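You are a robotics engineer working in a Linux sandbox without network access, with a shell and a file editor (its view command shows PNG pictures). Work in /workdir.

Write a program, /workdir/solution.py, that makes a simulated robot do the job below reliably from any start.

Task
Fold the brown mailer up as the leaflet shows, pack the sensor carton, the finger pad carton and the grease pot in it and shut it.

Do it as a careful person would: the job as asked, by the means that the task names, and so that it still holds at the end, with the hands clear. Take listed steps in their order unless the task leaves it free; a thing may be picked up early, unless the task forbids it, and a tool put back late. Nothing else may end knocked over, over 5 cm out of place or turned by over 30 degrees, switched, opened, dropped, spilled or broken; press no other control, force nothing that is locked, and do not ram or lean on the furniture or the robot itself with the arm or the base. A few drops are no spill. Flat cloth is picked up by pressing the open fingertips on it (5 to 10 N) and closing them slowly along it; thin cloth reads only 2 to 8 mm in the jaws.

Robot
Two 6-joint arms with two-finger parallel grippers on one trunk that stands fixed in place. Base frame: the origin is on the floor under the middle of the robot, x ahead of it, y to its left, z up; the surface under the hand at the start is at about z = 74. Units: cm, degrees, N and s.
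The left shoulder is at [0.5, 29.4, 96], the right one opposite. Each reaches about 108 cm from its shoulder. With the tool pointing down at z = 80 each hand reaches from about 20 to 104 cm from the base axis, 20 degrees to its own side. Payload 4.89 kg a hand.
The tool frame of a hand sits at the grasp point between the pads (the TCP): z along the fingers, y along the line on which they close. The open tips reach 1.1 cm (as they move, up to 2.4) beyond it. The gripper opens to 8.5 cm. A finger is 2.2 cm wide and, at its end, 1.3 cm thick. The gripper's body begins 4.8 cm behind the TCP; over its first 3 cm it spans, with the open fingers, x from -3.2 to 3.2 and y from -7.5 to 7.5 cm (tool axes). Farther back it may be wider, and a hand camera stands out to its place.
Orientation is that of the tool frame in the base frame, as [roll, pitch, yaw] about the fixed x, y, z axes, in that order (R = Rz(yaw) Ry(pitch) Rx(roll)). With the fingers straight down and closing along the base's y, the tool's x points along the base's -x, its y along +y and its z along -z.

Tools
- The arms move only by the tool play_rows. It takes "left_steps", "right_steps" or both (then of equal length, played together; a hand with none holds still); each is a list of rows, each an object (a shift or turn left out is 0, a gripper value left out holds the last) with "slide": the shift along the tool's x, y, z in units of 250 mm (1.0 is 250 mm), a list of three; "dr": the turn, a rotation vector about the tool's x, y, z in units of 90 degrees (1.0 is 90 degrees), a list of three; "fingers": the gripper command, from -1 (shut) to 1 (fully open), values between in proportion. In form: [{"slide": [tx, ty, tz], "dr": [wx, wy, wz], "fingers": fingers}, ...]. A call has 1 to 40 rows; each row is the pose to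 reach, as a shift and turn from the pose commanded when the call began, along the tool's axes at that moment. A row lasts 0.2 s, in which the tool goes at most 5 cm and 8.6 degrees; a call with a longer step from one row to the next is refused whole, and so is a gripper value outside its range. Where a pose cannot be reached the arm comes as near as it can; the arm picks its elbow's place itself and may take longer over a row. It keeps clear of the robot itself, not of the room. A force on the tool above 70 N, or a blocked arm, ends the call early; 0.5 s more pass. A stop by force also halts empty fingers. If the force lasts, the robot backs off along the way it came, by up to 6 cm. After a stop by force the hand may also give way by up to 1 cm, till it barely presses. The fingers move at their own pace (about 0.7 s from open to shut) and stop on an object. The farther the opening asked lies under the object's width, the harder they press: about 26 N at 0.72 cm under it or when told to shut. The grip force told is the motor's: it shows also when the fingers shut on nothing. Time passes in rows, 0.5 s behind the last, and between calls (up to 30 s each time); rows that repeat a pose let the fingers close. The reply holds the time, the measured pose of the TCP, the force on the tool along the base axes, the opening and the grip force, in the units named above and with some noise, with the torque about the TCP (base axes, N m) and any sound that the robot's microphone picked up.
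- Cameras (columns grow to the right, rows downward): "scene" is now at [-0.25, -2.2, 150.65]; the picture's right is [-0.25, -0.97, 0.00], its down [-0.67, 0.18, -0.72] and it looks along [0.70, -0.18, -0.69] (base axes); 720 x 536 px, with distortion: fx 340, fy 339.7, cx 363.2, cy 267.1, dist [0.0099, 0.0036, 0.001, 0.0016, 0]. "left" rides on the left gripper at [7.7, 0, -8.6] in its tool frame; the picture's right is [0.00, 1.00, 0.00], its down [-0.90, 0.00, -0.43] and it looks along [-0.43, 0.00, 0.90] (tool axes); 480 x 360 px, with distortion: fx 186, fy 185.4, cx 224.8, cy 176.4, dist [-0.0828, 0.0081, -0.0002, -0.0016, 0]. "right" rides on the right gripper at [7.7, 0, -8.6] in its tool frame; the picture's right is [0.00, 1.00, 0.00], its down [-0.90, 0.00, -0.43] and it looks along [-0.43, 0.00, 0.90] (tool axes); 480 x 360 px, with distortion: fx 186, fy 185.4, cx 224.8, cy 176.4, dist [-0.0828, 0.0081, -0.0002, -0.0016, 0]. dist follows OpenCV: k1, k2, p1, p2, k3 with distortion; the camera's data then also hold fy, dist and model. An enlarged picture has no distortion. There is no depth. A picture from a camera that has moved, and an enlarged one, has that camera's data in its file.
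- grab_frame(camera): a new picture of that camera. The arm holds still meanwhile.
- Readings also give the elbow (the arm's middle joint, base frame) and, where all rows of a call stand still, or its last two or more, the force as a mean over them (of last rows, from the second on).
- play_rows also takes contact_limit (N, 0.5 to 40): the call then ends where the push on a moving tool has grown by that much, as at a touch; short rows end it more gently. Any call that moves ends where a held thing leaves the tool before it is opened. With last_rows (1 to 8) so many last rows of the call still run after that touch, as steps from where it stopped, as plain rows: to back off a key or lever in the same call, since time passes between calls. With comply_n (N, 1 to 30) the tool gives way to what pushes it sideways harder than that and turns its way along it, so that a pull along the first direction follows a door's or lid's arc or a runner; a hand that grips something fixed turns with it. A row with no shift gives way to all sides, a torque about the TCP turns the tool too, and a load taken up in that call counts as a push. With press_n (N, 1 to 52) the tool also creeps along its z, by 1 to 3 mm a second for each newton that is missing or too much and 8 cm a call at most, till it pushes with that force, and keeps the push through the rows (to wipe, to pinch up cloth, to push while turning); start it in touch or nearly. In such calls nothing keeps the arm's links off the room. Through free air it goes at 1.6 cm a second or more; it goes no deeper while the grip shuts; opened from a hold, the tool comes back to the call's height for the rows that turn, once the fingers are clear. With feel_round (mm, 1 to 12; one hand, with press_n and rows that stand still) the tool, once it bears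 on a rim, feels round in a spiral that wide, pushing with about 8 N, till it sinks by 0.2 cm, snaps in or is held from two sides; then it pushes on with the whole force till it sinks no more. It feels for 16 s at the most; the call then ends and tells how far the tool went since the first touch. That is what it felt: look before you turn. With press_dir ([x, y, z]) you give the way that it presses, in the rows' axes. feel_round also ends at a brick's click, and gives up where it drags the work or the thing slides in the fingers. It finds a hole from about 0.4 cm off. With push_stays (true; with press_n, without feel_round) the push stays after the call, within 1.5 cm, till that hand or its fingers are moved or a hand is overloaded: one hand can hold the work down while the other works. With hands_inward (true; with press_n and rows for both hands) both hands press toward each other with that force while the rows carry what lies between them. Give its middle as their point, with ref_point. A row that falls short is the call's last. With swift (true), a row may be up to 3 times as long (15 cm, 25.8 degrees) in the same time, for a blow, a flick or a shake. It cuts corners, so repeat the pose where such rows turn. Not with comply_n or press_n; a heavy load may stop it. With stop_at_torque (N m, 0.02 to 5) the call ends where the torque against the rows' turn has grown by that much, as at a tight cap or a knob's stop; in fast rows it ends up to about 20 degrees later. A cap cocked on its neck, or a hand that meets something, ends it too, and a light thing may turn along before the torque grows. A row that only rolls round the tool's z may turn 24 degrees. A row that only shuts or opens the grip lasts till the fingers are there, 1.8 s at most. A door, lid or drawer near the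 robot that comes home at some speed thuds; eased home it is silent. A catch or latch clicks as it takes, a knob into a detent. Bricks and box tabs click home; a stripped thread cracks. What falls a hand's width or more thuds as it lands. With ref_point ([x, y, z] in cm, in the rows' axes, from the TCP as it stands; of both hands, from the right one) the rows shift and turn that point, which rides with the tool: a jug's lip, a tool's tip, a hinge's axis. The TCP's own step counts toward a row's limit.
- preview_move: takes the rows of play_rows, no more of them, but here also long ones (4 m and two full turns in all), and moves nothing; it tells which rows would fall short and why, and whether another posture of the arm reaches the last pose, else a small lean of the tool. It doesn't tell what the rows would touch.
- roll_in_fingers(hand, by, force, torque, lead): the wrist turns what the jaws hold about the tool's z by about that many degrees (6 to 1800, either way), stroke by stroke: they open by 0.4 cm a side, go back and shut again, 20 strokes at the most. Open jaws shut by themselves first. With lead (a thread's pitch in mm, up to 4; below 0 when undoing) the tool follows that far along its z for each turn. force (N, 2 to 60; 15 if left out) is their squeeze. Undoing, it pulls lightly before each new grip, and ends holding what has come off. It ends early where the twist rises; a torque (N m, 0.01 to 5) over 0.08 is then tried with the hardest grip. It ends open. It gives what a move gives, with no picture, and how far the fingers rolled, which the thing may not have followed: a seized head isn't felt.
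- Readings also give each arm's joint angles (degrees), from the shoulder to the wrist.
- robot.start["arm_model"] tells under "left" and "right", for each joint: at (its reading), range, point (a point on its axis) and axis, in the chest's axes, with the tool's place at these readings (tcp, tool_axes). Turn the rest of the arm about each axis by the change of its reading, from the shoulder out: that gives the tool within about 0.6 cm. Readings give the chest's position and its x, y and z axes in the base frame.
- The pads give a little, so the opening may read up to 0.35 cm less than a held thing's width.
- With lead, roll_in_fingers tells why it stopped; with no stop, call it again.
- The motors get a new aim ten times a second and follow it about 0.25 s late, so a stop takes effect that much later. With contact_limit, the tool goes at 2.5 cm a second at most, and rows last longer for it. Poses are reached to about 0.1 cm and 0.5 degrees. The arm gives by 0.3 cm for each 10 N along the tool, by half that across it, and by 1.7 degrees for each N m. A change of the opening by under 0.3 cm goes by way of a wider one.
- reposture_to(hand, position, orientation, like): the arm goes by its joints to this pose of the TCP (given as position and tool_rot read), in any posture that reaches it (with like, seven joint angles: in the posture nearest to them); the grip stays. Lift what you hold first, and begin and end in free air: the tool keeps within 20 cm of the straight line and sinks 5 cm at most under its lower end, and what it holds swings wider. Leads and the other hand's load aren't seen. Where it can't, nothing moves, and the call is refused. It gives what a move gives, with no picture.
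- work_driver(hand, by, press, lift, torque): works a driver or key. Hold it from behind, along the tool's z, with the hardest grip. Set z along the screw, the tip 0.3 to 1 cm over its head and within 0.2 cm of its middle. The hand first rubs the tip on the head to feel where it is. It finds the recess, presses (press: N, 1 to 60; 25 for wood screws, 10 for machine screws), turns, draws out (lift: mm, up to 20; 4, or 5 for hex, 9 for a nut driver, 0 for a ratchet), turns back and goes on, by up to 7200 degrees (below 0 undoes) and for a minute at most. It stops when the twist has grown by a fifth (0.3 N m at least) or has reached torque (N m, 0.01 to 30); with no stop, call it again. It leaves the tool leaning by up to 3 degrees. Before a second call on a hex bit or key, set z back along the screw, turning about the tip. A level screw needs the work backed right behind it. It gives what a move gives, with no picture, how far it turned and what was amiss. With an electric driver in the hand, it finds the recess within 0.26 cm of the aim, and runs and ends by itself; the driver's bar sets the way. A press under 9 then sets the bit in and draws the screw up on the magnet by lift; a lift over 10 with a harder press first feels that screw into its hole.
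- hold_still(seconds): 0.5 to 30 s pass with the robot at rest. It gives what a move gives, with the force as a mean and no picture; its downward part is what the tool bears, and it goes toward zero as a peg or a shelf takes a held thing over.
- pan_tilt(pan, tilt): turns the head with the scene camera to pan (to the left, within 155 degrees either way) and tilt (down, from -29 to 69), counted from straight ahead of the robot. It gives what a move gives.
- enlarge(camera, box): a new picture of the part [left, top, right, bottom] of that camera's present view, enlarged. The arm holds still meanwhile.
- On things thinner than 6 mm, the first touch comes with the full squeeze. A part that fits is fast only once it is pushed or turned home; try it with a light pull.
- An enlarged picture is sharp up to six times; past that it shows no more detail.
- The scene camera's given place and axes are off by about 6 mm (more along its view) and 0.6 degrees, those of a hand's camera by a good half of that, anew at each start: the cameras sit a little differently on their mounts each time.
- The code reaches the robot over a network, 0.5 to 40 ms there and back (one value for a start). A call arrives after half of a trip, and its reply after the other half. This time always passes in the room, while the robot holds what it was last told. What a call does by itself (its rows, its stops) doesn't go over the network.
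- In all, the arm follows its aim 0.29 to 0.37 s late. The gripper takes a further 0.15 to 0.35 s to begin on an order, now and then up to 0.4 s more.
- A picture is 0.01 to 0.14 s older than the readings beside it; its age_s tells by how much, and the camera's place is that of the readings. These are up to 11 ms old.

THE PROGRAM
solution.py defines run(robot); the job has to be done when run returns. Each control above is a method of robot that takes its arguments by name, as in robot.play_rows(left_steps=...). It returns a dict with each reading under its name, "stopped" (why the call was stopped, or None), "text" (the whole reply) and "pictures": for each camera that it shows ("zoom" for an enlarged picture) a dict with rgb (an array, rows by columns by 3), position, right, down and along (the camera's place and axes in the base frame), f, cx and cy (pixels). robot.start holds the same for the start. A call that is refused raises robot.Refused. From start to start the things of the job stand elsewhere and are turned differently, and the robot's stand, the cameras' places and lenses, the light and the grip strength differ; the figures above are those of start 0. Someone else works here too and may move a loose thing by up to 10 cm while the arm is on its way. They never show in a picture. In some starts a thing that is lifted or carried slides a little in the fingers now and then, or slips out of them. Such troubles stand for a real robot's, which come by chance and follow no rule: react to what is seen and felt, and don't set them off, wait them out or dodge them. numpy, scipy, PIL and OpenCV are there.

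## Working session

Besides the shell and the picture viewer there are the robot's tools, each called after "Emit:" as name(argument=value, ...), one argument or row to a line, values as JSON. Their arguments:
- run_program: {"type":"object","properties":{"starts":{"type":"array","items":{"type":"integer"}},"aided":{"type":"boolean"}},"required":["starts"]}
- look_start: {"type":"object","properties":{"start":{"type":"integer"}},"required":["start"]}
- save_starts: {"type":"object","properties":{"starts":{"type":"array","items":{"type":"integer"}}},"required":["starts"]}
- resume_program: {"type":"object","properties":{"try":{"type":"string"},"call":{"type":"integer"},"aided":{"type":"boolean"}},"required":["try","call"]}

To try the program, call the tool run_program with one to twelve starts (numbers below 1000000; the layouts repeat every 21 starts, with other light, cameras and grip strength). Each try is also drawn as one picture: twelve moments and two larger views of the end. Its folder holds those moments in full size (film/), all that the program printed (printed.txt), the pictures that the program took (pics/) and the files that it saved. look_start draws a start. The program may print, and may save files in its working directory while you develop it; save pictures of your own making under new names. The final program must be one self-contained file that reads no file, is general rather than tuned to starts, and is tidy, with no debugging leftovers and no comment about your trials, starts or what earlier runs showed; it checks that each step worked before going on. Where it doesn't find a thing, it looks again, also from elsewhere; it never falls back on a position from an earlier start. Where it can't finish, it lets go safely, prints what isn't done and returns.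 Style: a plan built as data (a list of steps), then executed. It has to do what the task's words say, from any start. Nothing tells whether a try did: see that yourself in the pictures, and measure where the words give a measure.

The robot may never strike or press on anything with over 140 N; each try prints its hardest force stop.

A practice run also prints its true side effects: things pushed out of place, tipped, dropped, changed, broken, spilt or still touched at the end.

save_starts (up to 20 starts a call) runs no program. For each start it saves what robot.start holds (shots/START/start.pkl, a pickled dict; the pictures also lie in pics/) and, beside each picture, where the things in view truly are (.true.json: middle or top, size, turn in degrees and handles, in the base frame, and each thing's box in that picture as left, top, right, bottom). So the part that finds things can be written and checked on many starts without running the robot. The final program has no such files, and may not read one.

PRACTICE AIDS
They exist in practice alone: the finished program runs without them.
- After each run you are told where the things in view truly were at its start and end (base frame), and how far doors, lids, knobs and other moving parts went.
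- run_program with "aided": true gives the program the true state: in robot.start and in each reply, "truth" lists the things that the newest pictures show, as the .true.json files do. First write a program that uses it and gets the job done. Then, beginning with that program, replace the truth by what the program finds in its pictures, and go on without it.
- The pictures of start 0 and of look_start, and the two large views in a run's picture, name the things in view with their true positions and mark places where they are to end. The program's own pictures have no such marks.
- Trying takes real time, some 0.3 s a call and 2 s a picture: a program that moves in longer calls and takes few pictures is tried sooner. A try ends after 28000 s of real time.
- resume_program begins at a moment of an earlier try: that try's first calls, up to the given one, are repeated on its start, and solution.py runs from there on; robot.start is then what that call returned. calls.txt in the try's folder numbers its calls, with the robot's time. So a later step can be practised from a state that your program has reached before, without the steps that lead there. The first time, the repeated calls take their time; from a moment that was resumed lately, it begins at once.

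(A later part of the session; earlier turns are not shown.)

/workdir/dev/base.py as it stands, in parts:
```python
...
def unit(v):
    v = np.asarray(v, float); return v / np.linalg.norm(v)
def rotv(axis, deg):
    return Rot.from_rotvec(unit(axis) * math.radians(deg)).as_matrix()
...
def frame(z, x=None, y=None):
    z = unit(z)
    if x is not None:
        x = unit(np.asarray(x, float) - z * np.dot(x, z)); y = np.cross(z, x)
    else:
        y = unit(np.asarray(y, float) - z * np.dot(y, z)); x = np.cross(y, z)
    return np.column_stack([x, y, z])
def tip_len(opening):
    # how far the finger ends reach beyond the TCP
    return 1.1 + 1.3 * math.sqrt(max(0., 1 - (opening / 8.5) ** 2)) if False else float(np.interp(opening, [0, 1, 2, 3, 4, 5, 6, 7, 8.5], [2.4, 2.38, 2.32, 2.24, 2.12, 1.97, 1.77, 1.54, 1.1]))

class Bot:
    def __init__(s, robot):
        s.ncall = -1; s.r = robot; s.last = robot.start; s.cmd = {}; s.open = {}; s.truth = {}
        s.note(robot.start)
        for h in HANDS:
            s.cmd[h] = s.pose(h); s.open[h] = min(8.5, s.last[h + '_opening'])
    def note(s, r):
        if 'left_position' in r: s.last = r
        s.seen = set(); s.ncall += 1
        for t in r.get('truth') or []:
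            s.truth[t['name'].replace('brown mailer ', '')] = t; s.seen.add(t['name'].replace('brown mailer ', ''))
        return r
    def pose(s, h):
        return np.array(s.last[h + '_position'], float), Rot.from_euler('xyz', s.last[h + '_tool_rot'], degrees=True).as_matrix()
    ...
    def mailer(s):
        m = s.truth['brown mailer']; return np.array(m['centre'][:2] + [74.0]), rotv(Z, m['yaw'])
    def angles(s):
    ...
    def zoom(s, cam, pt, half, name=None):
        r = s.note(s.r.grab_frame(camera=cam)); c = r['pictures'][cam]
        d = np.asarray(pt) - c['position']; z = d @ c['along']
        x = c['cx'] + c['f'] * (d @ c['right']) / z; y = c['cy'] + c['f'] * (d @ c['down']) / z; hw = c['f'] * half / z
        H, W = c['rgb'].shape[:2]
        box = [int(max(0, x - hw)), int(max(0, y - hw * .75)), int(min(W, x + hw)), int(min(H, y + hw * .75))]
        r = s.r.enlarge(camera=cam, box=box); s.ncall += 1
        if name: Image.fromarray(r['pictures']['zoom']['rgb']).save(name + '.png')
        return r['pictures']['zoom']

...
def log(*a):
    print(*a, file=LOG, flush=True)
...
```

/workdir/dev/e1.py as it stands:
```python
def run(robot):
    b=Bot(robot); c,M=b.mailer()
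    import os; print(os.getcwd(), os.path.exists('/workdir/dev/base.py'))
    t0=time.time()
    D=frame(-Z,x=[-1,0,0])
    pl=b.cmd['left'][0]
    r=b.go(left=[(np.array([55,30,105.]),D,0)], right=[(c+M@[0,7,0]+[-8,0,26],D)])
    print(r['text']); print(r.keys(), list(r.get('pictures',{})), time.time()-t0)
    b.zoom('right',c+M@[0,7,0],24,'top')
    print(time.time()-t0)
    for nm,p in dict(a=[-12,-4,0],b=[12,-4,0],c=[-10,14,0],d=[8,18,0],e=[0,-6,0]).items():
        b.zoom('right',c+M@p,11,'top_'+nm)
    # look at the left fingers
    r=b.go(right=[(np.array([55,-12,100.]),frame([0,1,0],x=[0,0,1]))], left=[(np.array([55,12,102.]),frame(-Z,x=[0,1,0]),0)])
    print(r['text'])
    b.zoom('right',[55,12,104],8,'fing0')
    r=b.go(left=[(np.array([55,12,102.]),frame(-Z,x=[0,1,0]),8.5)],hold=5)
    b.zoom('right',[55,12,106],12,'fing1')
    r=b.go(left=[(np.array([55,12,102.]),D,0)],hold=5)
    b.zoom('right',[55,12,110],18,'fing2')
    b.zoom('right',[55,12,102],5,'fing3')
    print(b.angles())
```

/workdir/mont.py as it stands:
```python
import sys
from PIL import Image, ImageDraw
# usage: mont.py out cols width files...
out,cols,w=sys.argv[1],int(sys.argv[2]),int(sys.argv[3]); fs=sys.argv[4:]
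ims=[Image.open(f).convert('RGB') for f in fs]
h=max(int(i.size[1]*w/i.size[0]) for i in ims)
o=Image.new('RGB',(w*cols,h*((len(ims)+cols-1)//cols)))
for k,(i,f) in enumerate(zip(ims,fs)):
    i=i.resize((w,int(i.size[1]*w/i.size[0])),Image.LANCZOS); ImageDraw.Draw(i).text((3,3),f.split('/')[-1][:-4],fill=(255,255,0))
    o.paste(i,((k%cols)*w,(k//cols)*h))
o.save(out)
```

```bash
cd /workdir
cat > dev/model.py <<'E'

def _mirror(half): return half + [(-u, v) for u, v in half[::-1]]
EAR = [(8.85, 5.3), (13.15, 5.3), (13.55, 5.75), (13.55, 8.5), (11.05, 10.0), (8.85, 10.15)]
WING = [(8.27, 10.6), (9.5, 11.0), (10.5, 11.85), (11.9, 13.6), (12.7, 15.0), (12.7, 18.45), (8.27, 20.0)]
# name: parent, a point of the crease, its axis, outline on the flat blank
PANELS = {
    'base': (None, None, None, _mirror([(9.08, -5.1), (9.08, 5.1)])),
    'front wall': ('base', (0, -5.1), (-1, 0), _mirror([(8.85, -5.1), (8.85, -10.3), (1.1, -10.3), (.8, -9.5), (.01, -9.2)])),
    'back wall': ('base', (0, 5.1), (1, 0), _mirror([(8.85, 5.1), (8.85, 10.28)])),
    'lid': ('back wall', (0, 10.28), (1, 0), _mirror([(8.27, 10.28), (8.27, 20.25)])),
    'tuck flap': ('lid', (0, 20.25), (1, 0), _mirror([(7.9, 20.25), (7.9, 22.9), (7.6, 24.0), (6.8, 24.8), (5.7, 25.1)])),
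}
for _h, _s in (('left', -1), ('right', 1)):
    for _n, _p, _u, _o in (('front ear', 'front wall', 8.85, [(u, -v) for u, v in EAR]), ('back ear', 'back wall', 8.85, EAR), ('lid wing', 'lid', 8.27, WING),
                           ('outer wall', 'base', 9.08, [(9.08, -5.22), (14.28, -5.22), (14.28, 5.22), (9.08, 5.22)]),
                           ('wall top', _h + ' outer wall', 14.28, [(14.28, -4.95), (14.76, -4.95), (14.76, 4.95), (14.28, 4.95)]),
                           ('inner wall', _h + ' wall top', 14.76, [(14.76, -4.95), (19.85, -4.63), (19.85, 4.63), (14.76, 4.95)])):
        PANELS[f'{_h} {_n}'] = (_p, (_s * _u, 0), (0, -_s), [(_s * u, v) for u, v in _o])
def panel_poses(ang):
    out = {}
    for name, (parent, pt, ax, _) in PANELS.items():
        if parent is None: out[name] = (np.eye(3), np.zeros(3)); continue
        R0, t0 = out[parent]; q = np.array([*pt, .075]); R = rotv([*ax, 0], ang.get(name, 0.))
        out[name] = (R0 @ R, R0 @ (q - R @ q) + t0)
    return out
def panel_polys(ang):
    return {n: np.array([(u, v, .075) for u, v in PANELS[n][3]]) @ R.T + t for n, (R, t) in panel_poses(ang).items()}
E
cat > dev/design.py <<'E'
"""offline clearance and drawing (dev only)"""
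from scipy.spatial import ConvexHull
def hand_boxes(o):
    t = tip_len(o); w = o / 2
    B = {'palm': (-1.9, 1.9, -3.2, 3.2, -8, -4.8), 'body': (-3.7, 3.7, -3.9, 3.9, -30, -7), 'cam': (5.6, 9.9, -2.2, 2.2, -11.6, -7.1), 'block': (-5.5, -3.2, -2, 2, -11.3, -6.4)}
    for s, n in ((1, '+'), (-1, '-')):
        y = lambda a, b: tuple(sorted((s * a, s * b)))
        B['pad' + n] = (-1.1, 1.1, *y(w, w + 1.3), t - 3.75, t)
        B['heel' + n] = (-1.4, 1.4, *y(w, w + 3.1), t - 5.7, t - 3.9)
        B['link' + n] = (-1.9, 1.9, *y(w / 2, w / 2 + 2), -7, t - 5.)
        B['knuckle' + n] = (-1.3, 1.3, *y(5.5, 7.5), -9, t - 5.7)
    return B
_pts = {}
def panel_pts(ang, step=.3):
    if not _pts:
        for n, (_, _, _, o) in PANELS.items():
            o = np.array(o, np.float32); g = np.stack(np.meshgrid(np.arange(o[:, 0].min(), o[:, 0].max(), .6), np.arange(o[:, 1].min(), o[:, 1].max(), .6)), -1).reshape(-1, 2)
            g = [p for p in g if cv2.pointPolygonTest(o, tuple(map(float, p)), False) > 0]
            e = [np.linspace(a, b, int(np.linalg.norm(b - a) / step) + 2) for a, b in zip(o, np.roll(o, 1, 0))]
            P = np.vstack(e + ([np.array(g)] if g else [])); _pts[n] = np.column_stack([P, np.full(len(P), .075)])
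    return {n: _pts[n] @ R.T + t for n, (R, t) in panel_poses(ang).items()}
def hits(pose, ang, below=.5, skip=()):
    """parts of a hand (pose in the mailer frame) nearer than below to a panel or the table"""
    p, R, o = pose; out = []; P = {n: (q - p) @ R for n, q in panel_pts(ang).items()}
    for bn, b in hand_boxes(o).items():
        lo, hi = np.array(b[0::2]), np.array(b[1::2]); c = (lo + hi) / 2; hf = (hi - lo) / 2
        zmin = (p + R @ c)[2] - np.abs(R[2]) @ hf
        if zmin < below and not bn.startswith('pad'): out.append((bn, 'table', round(zmin, 2)))
        for n, q in P.items():
            d = np.abs(q - c) - hf; dist = (np.linalg.norm(np.maximum(d, 0), axis=1) + np.minimum(d.max(1), 0)).min() - .075
            if dist < below and not (bn.startswith('pad') and n in skip): out.append((bn, n, round(float(dist), 2)))
    return out
def draw(poses, ang, views=((0, 0), (90, 0), (0, 90)), S=9, size=(420, 330)):
    ims = []
    for az, el in views:
        V = rotv([1, 0, 0], el) @ rotv(Z, -az); im = np.full((size[1], size[0], 3), 255, np.uint8); faces = []
        for n, q in panel_polys(ang).items(): faces.append((q, (215, 175, 125)))
        for (p, R, o), col in zip(poses, [(90, 120, 220), (90, 190, 110), (200, 90, 90)]):
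            for b in hand_boxes(o).values():
                c = np.array([[x, y, z] for x in b[:2] for y in b[2:4] for z in b[4:]]) @ R.T + p
                for f in ([0, 1, 3, 2], [4, 5, 7, 6], [0, 1, 5, 4], [2, 3, 7, 6], [0, 2, 6, 4], [1, 3, 7, 5]): faces.append((c[f], col))
        for q, col in sorted(faces, key=lambda f: -(f[0] @ V.T)[:, 1].mean()):
            w = q @ V.T; px = np.column_stack([size[0] / 2 + S * w[:, 0], (size[1] - 20 if el < 10 else size[1] * .65) - S * w[:, 2]]).astype(np.int32)
            ov = im.copy(); cv2.fillPoly(ov, [px], col); im = cv2.addWeighted(ov, .55, im, .45, 0); cv2.polylines(im, [px], True, (40, 40, 40), 1)
        ims.append(im)
    return np.hstack(ims)
E
python3 - <<'E'
import re
s=open('/workdir/dev/base.py').read()
s=re.sub(r"    return 1.1 \+ 1.3.*\n","    return math.sqrt(5.715 ** 2 - (opening / 2 - .6) ** 2) - 3.283\n",s)
s=s.replace("        r = s.note(s.r.grab_frame(camera=cam)); c = r['pictures'][cam]\n","        c = s.scene if cam == 'scene' and s.scene else s.note(s.r.grab_frame(camera=cam))['pictures'][cam]\n        if cam == 'scene': s.scene = c\n")
s=s.replace("s.ncall = -1;","s.ncall = -1; s.scene = robot.start.get('pictures', {}).get('scene');")
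s=s.replace("""m = s.truth['brown mailer']; return np.array(m['centre'][:2] + [74.0]), rotv(Z, m['yaw'])""","""m = s.truth['brown mailer']; A = [[0, 0]]; B = [m['centre'][:2]]
        for k, uv in {'left outer wall': (-9.08, 0), 'right outer wall': (9.08, 0), 'front wall': (0, -5.1), 'back wall': (0, 5.1)}.items():
            if k in s.seen: A.append(uv); B.append(s.truth[k]['pivot'][:2])
        A = np.array(A) @ [1, 1j]; B = np.array(B) @ [1, 1j]
        w = np.sum((B - B.mean()) * np.conj(A - A.mean())) + 70 * np.exp(1j * math.radians(m['yaw'])); w /= abs(w); c = B.mean() - w * A.mean()
        return np.array([c.real, c.imag, 74.0]), rotv(Z, math.degrees(np.angle(w)))""")
open('/workdir/dev/base.py','w').write(s)
E
cat > dev/steps.py <<'E'

I3 = (np.zeros(3), np.eye(3))
HAND = {1: 'right', -1: 'left'}
def place(F, pose):
    return (F[0] + F[1] @ pose[0], F[1] @ pose[1], pose[2])
def grip(tip, R, o=0., off=(0, 0, 0)):
    return (np.asarray(tip, float) - R @ (np.array([0, 0, tip_len(o)]) + off), R, o)
def attitude(cam, deg=0., toward=None):
    """fingers down, the camera on the side cam (u, v); then the wrist leans by deg toward a direction"""
    t = unit([*(cam if toward is None else toward), 0])
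    return rotv(np.cross(Z, t), deg) @ frame(-Z, x=[*cam, 0])
def face_on(point, normal, R, o=0., lift=0.):
    """closed fingers whose end touches the plane through point from the side normal"""
    n = R.T @ unit(normal)
    return grip(np.asarray(point, float), R, o, off=(-1.1 * np.sign(n[0]) * min(1, abs(n[0]) * 4), -1.3 * np.sign(n[1]) * min(1, abs(n[1]) * 4), 0))
def standing(uv, R):
    """closed fingers with their lowest corner on the card"""
    return grip([*uv, .15 + 1.1 * abs(R[2, 0]) + 1.3 * abs(R[2, 1])], R)
def arc(hinge, out, r, deg, along=0.):
    """point of a flap: hinge (u, v), out = level direction away from the crease when flat"""
    a = math.radians(deg); out = np.array([*out, 0.])
    return np.array([*hinge, 0.]) + out * r * math.cos(a) + Z * r * math.sin(a)
def chain(wall, lid):
    """the tuck flap's crease for the angles of back wall and lid to the table"""
    a, b = math.radians(wall), math.radians(lid)
    return 5.1 + 5.18 * math.cos(a) + 9.97 * math.cos(b), .075 + 5.18 * math.sin(a) + 9.97 * math.sin(b)
E
cat > dev/t1.py <<'E'
s=1
# back fold end with holder leaning to the front
v,z=chain(152,85)
R=attitude([s,0],0); W=grip([s*3,v,z+2.1],R)
H=standing([-s*5,-3],attitude([0,-1],32,[-s*.5,-1]))
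ang={'back wall':152,'lid':-67,'tuck flap':5,'left back ear':-30,'right back ear':-30}
print(hits(H,ang,1.,('base',)),hits(W,ang,1.,('tuck flap',)))
a=draw([W,H],ang)
ang={'back wall':86,'lid':-32,'tuck flap':40,'left back ear':-15,'right back ear':-15,'front wall':152,'left front ear':-30,'right front ear':-30}
H=standing([-s*6.5,2],attitude([0,-1],22,[-s,-.3]))
W=grip(arc([s*5,-5.1],[0,-1],4,152),attitude([0,-1],15,[s,-.6]),off=(-1.1,0,0))
print(hits(H,ang,1.,('base',)),hits(W,ang,1.,('front wall',)))
Image.fromarray(np.vstack([a,draw([W,H],ang)])).save('/workdir/v.png')
E
cat > dt <<'E'
#!/bin/bash
cd /tmp/fake; cat /workdir/dev/{base,kin,model,design,steps}.py /workdir/$1 > t.py; python3 t.py
E
chmod +x dt; ./dt dev/t1.py
```

```text
[] []
[] []
```

View /workdir/v.png

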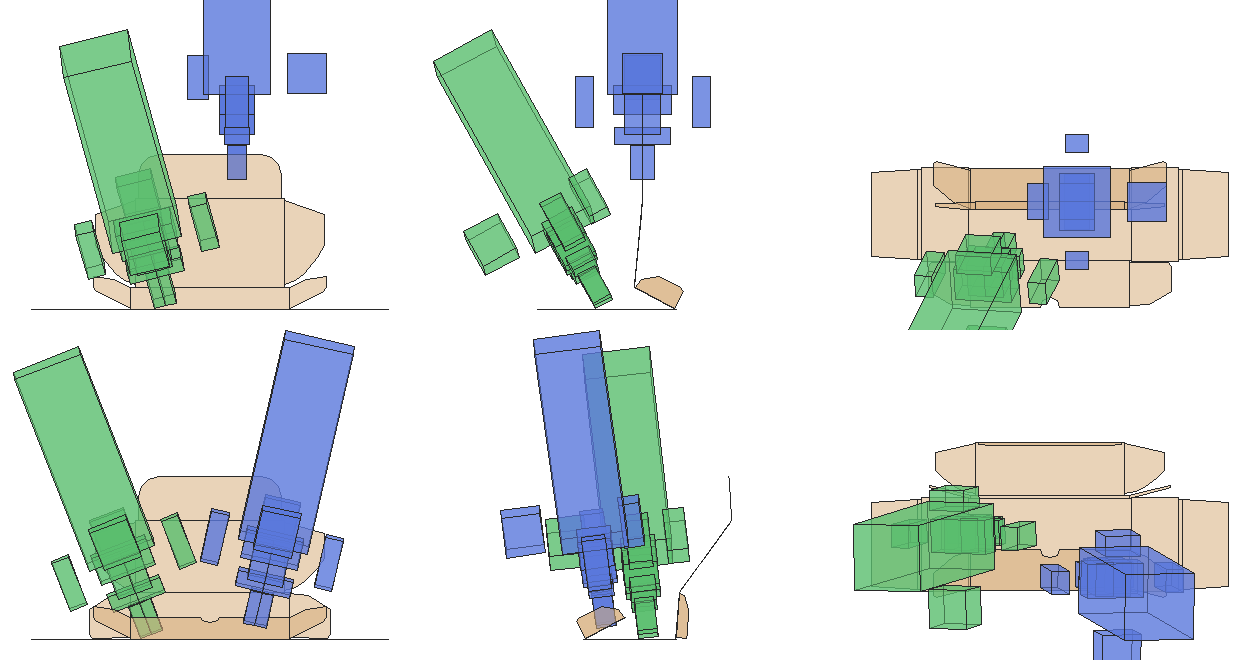

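```bash
cd /workdir && ls -la . dev runs && cat dev/base.py
```

```text
.:
total 7744
drwxr-xr-x  8 agent agent    4096 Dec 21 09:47 .
drwxr-xr-x 22 root  root     4096 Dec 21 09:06 ..
drwxr-xr-x  2 agent agent    4096 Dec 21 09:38 __pycache__
-rw-r--r--  1 agent agent     656 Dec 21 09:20 bev.py
drwxr-xr-x  2 agent agent    4096 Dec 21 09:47 dev
-rwxr-xr-x  1 agent agent     109 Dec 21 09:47 dt
-rw-r--r--  1 agent agent     892 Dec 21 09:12 geo0.py
-rw-r--r--  1 agent agent 2723022 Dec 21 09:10 m0.png
-rw-r--r--  1 agent agent 2800398 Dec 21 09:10 m1.png
-rwxr-xr-x  1 agent agent      88 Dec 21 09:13 mk
-rw-r--r--  1 agent agent     531 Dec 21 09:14 mont.py
drwxr-xr-x  2 agent agent    4096 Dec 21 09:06 pics
-rw-r--r--  1 agent agent    1874 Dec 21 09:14 rect.py
-rw-r--r--  1 agent agent  848795 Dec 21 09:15 rect_raw.png
drwxr-xr-x 11 agent agent    4096 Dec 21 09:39 runs
drwxr-xr-x 22 agent agent    4096 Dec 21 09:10 shots
-rw-r--r--  1 agent agent     291 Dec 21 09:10 show_true.py
-rw-r--r--  1 agent agent   11373 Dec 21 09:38 solution.py
drwxr-xr-x  3 agent agent    4096 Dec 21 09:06 start0
-rw-r--r--  1 agent agent   44370 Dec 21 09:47 v.png
-rw-r--r--  1 agent agent 1425467 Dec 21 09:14 v2.png

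dev:
total 64
drwxr-xr-x 2 agent agent 4096 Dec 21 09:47 .
drwxr-xr-x 8 agent agent 4096 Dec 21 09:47 ..
-rw-r--r-- 1 agent agent 6997 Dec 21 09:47 base.py
-rw-r--r-- 1 agent agent 3255 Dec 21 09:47 design.py
-rw-r--r-- 1 agent agent 1059 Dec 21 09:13 e1.py
-rw-r--r-- 1 agent agent 1034 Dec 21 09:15 e2.py
-rw-r--r-- 1 agent agent 1651 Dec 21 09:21 e3.py
-rw-r--r-- 1 agent agent 1285 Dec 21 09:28 e4.py
-rw-r--r-- 1 agent agent 1459 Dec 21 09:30 e5.py
-rw-r--r-- 1 agent agent 1883 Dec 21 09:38 e6.py
-rw-r--r-- 1 agent agent 1910 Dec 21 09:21 fake.py
-rw-r--r-- 1 agent agent 2979 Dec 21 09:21 kin.py
-rw-r--r-- 1 agent agent 1988 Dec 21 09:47 model.py
-rw-r--r-- 1 agent agent 1522 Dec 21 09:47 steps.py
-rw-r--r-- 1 agent agent  749 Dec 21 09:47 t1.py

runs:
total 44
drwxr-xr-x 11 agent agent 4096 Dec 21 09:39 .
drwxr-xr-x  8 agent agent 4096 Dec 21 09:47 ..
drwxr-xr-x  4 agent agent 4096 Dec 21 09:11 002_start4
drwxr-xr-x  4 agent agent 4096 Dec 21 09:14 003_start10
drwxr-xr-x  4 agent agent 4096 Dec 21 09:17 004_start10
drwxr-xr-x  4 agent agent 4096 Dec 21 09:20 005_start10
drwxr-xr-x  4 agent agent 4096 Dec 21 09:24 006_start5
drwxr-xr-x  4 agent agent 4096 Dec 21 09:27 007_start5
drwxr-xr-x  4 agent agent 4096 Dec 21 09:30 008_start5
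drwxr-xr-x  4 agent agent 4096 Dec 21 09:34 009_start5
drwxr-xr-x  4 agent agent 4096 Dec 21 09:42 010_start5
import math, time
import numpy as np
import cv2
from scipy.spatial.transform import Rotation as Rot
from PIL import Image

HANDS = ('left', 'right')
Z = np.array([0., 0., 1.])
def unit(v):
    v = np.asarray(v, float); return v / np.linalg.norm(v)
def rotv(axis, deg):
    return Rot.from_rotvec(unit(axis) * math.radians(deg)).as_matrix()
def rot_angle(A, B):
    return math.degrees(np.linalg.norm(Rot.from_matrix(A.T @ B).as_rotvec()))
def slerp(A, B, s):
    return A @ Rot.from_rotvec(Rot.from_matrix(A.T @ B).as_rotvec() * s).as_matrix()
def frame(z, x=None, y=None):
    z = unit(z)
    if x is not None:
        x = unit(np.asarray(x, float) - z * np.dot(x, z)); y = np.cross(z, x)
    else:
        y = unit(np.asarray(y, float) - z * np.dot(y, z)); x = np.cross(y, z)
    return np.column_stack([x, y, z])
def tip_len(opening):
    # how far the finger ends reach beyond the TCP
    return math.sqrt(5.715 ** 2 - (opening / 2 - .6) ** 2) - 3.283

class Bot:
    def __init__(s, robot):
        s.ncall = -1; s.scene = robot.start.get('pictures', {}).get('scene'); s.r = robot; s.last = robot.start; s.cmd = {}; s.open = {}; s.truth = {}
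        s.note(robot.start)
        for h in HANDS:
            s.cmd[h] = s.pose(h); s.open[h] = min(8.5, s.last[h + '_opening'])
    def note(s, r):
        if 'left_position' in r: s.last = r
        s.seen = set(); s.ncall += 1
        for t in r.get('truth') or []:
            s.truth[t['name'].replace('brown mailer ', '')] = t; s.seen.add(t['name'].replace('brown mailer ', ''))
        return r
    def pose(s, h):
        return np.array(s.last[h + '_position'], float), Rot.from_euler('xyz', s.last[h + '_tool_rot'], degrees=True).as_matrix()
    def force(s, h): return np.array(s.last[h + '_wrist_force'])
    def play(s, paths, **kw):
        """paths: hand -> list of (p, R, opening), one per row"""
        w = check(s, paths)
        if w['gap'] < 1 or w['spare'] < 1.5 or w['roll'] > 170: log('CHECK', w)
        if w['gap'] < -1 or w['spare'] < 0 or w['roll'] > 175: raise RuntimeError(str(w))
        n = max(len(v) for v in paths.values())
        paths = {h: v + [v[-1]] * (n - len(v)) for h, v in paths.items()}
        for a in range(0, n, 40):
            args = {}
            for h, v in paths.items():
                p0, R0 = s.cmd[h]; rows = []
                for p, R, o in v[a:a + 40]:
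                    row = {'slide': (R0.T @ (p - p0) / 25).tolist(), 'dr': (Rot.from_matrix(R0.T @ R).as_rotvec() / (math.pi / 2)).tolist()}
                    if o is not None: row['fingers'] = float(np.clip(o / 4.25 - 1, -1, 1))
                    rows.append(row)
                args[h + '_steps'] = rows
            r = s.note(s.r.play_rows(**args, **kw))
            for h, v in paths.items():
                p, R, o = v[a:a + 40][-1]
                s.cmd[h] = s.pose(h) if r['stopped'] or 'press_n' in kw else (p, R)
                if o is not None: s.open[h] = o
            extra = [l for l in r['text'].split('\n') if not l.startswith(('t:', 'left_', 'right_', 'chest', 'head', 'left joints', 'right joints', 'stopped'))]
            if extra: log('   !!', ' | '.join(extra)[:300])
            if r['stopped']: break
        return r
    def path(s, h, way, v=4.5, w=8., start=None):
        p0, R0 = start or s.cmd[h]; out = []
        for wp in way:
            p, R = np.asarray(wp[0], float), wp[1]; o = wp[2] if len(wp) > 2 else None
            n = max(1, math.ceil(max(np.linalg.norm(p - p0) / v, rot_angle(R0, R) / w) - 1e-6))
            out += [(p0 + (p - p0) * k / n, slerp(R0, R, k / n), o) for k in range(1, n + 1)]
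            p0, R0 = p, R
        return out
    def go(s, v=4.5, w=8., hold=0, opts=None, **ways):
        paths = {h: s.path(h, way, v, w) for h, way in ways.items()}
        for h in paths: paths[h] += [paths[h][-1]] * hold
        return s.play(paths, **(opts or {}))
    def mailer(s):
        m = s.truth['brown mailer']; A = [[0, 0]]; B = [m['centre'][:2]]
        for k, uv in {'left outer wall': (-9.08, 0), 'right outer wall': (9.08, 0), 'front wall': (0, -5.1), 'back wall': (0, 5.1)}.items():
            if k in s.seen: A.append(uv); B.append(s.truth[k]['pivot'][:2])
        A = np.array(A) @ [1, 1j]; B = np.array(B) @ [1, 1j]
        w = np.sum((B - B.mean()) * np.conj(A - A.mean())) + 70 * np.exp(1j * math.radians(m['yaw'])); w /= abs(w); c = B.mean() - w * A.mean()
        return np.array([c.real, c.imag, 74.0]), rotv(Z, math.degrees(np.angle(w)))
    def angles(s):
        ab = lambda k: ''.join(w[0] for w in k.split()).upper()
        m = s.truth['brown mailer']
        return ' '.join(f"{ab(k)}={t['now']:.0f}" + ('' if k in s.seen else '?') for k, t in sorted(s.truth.items()) if 'now' in t and abs(t['now']) > .5) + f" M={m['centre']} {m['yaw']} t{m['tilt']}"
    def zoom(s, cam, pt, half, name=None):
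        c = s.scene if cam == 'scene' and s.scene else s.note(s.r.grab_frame(camera=cam))['pictures'][cam]
        if cam == 'scene': s.scene = c
        d = np.asarray(pt) - c['position']; z = d @ c['along']
        x = c['cx'] + c['f'] * (d @ c['right']) / z; y = c['cy'] + c['f'] * (d @ c['down']) / z; hw = c['f'] * half / z
        H, W = c['rgb'].shape[:2]
        box = [int(max(0, x - hw)), int(max(0, y - hw * .75)), int(min(W, x + hw)), int(min(H, y + hw * .75))]
        r = s.r.enlarge(camera=cam, box=box); s.ncall += 1
        if name: Image.fromarray(r['pictures']['zoom']['rgb']).save(name + '.png')
        return r['pictures']['zoom']

def tool(F, tip, z, x=None, y=None, o=0., off=(0, 0, 0)):
    """pose whose finger end (plus off, tool axes) is at tip; all in frame F"""
    c, M = F
    R = M @ frame(z, x=x, y=y)
    return (c + M @ np.asarray(tip, float) - R @ (np.array([0, 0, tip_len(o)]) + off), R, o)
def lean(deg, toward):
    """tool axis for a hand whose wrist leans by deg toward a level direction"""
    t = unit(list(toward) + [0]) if len(toward) == 2 else unit(toward); a = math.radians(deg)
    return -(Z * math.cos(a) + t * math.sin(a))
LOG = open('log.txt', 'w')
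def log(*a):
    print(*a, file=LOG, flush=True)
def f1(v): return '[' + ' '.join(f'{x:.1f}' for x in v) + ']'
def f2(v): return '[' + ' '.join(f'{x:.2f}' for x in v) + ']'
def st(b, F, tag=''):
    c, M = F; out = []
    for h in HANDS:
        p, R = b.pose(h); o = b.last[h + '_opening']
        out.append(f"{h[0]}:{f2(M.T @ (p + R[:, 2] * tip_len(o) - c))} F{f1(M.T @ b.force(h))}")
    log(f"#{b.ncall} {b.last['t']:.0f}s {tag}", *out, (b.last['stopped'] or '')[:40], b.angles())
up = lambda t, d: (t[0] + Z * d, t[1], t[2])
def touch(b, h, depth=3., n=3., way=-Z):
    p, R = b.cmd[h]
    return b.go(v=.15, opts=dict(contact_limit=n), **{h: [(p + way * depth, R)]})
def press(b, h, n):
    touch(b, h); p, R = b.cmd[h]
    return b.go(v=.25, hold=1, **{h: [(p - Z * n / 33, R)]})
def press(b, h, n):
    touch(b, h); p, R = b.cmd[h]
    return b.go(hold=6, opts=dict(press_n=n, push_stays=True, press_dir=(R.T @ -Z).tolist()), **{h: [(p, R)]})
```

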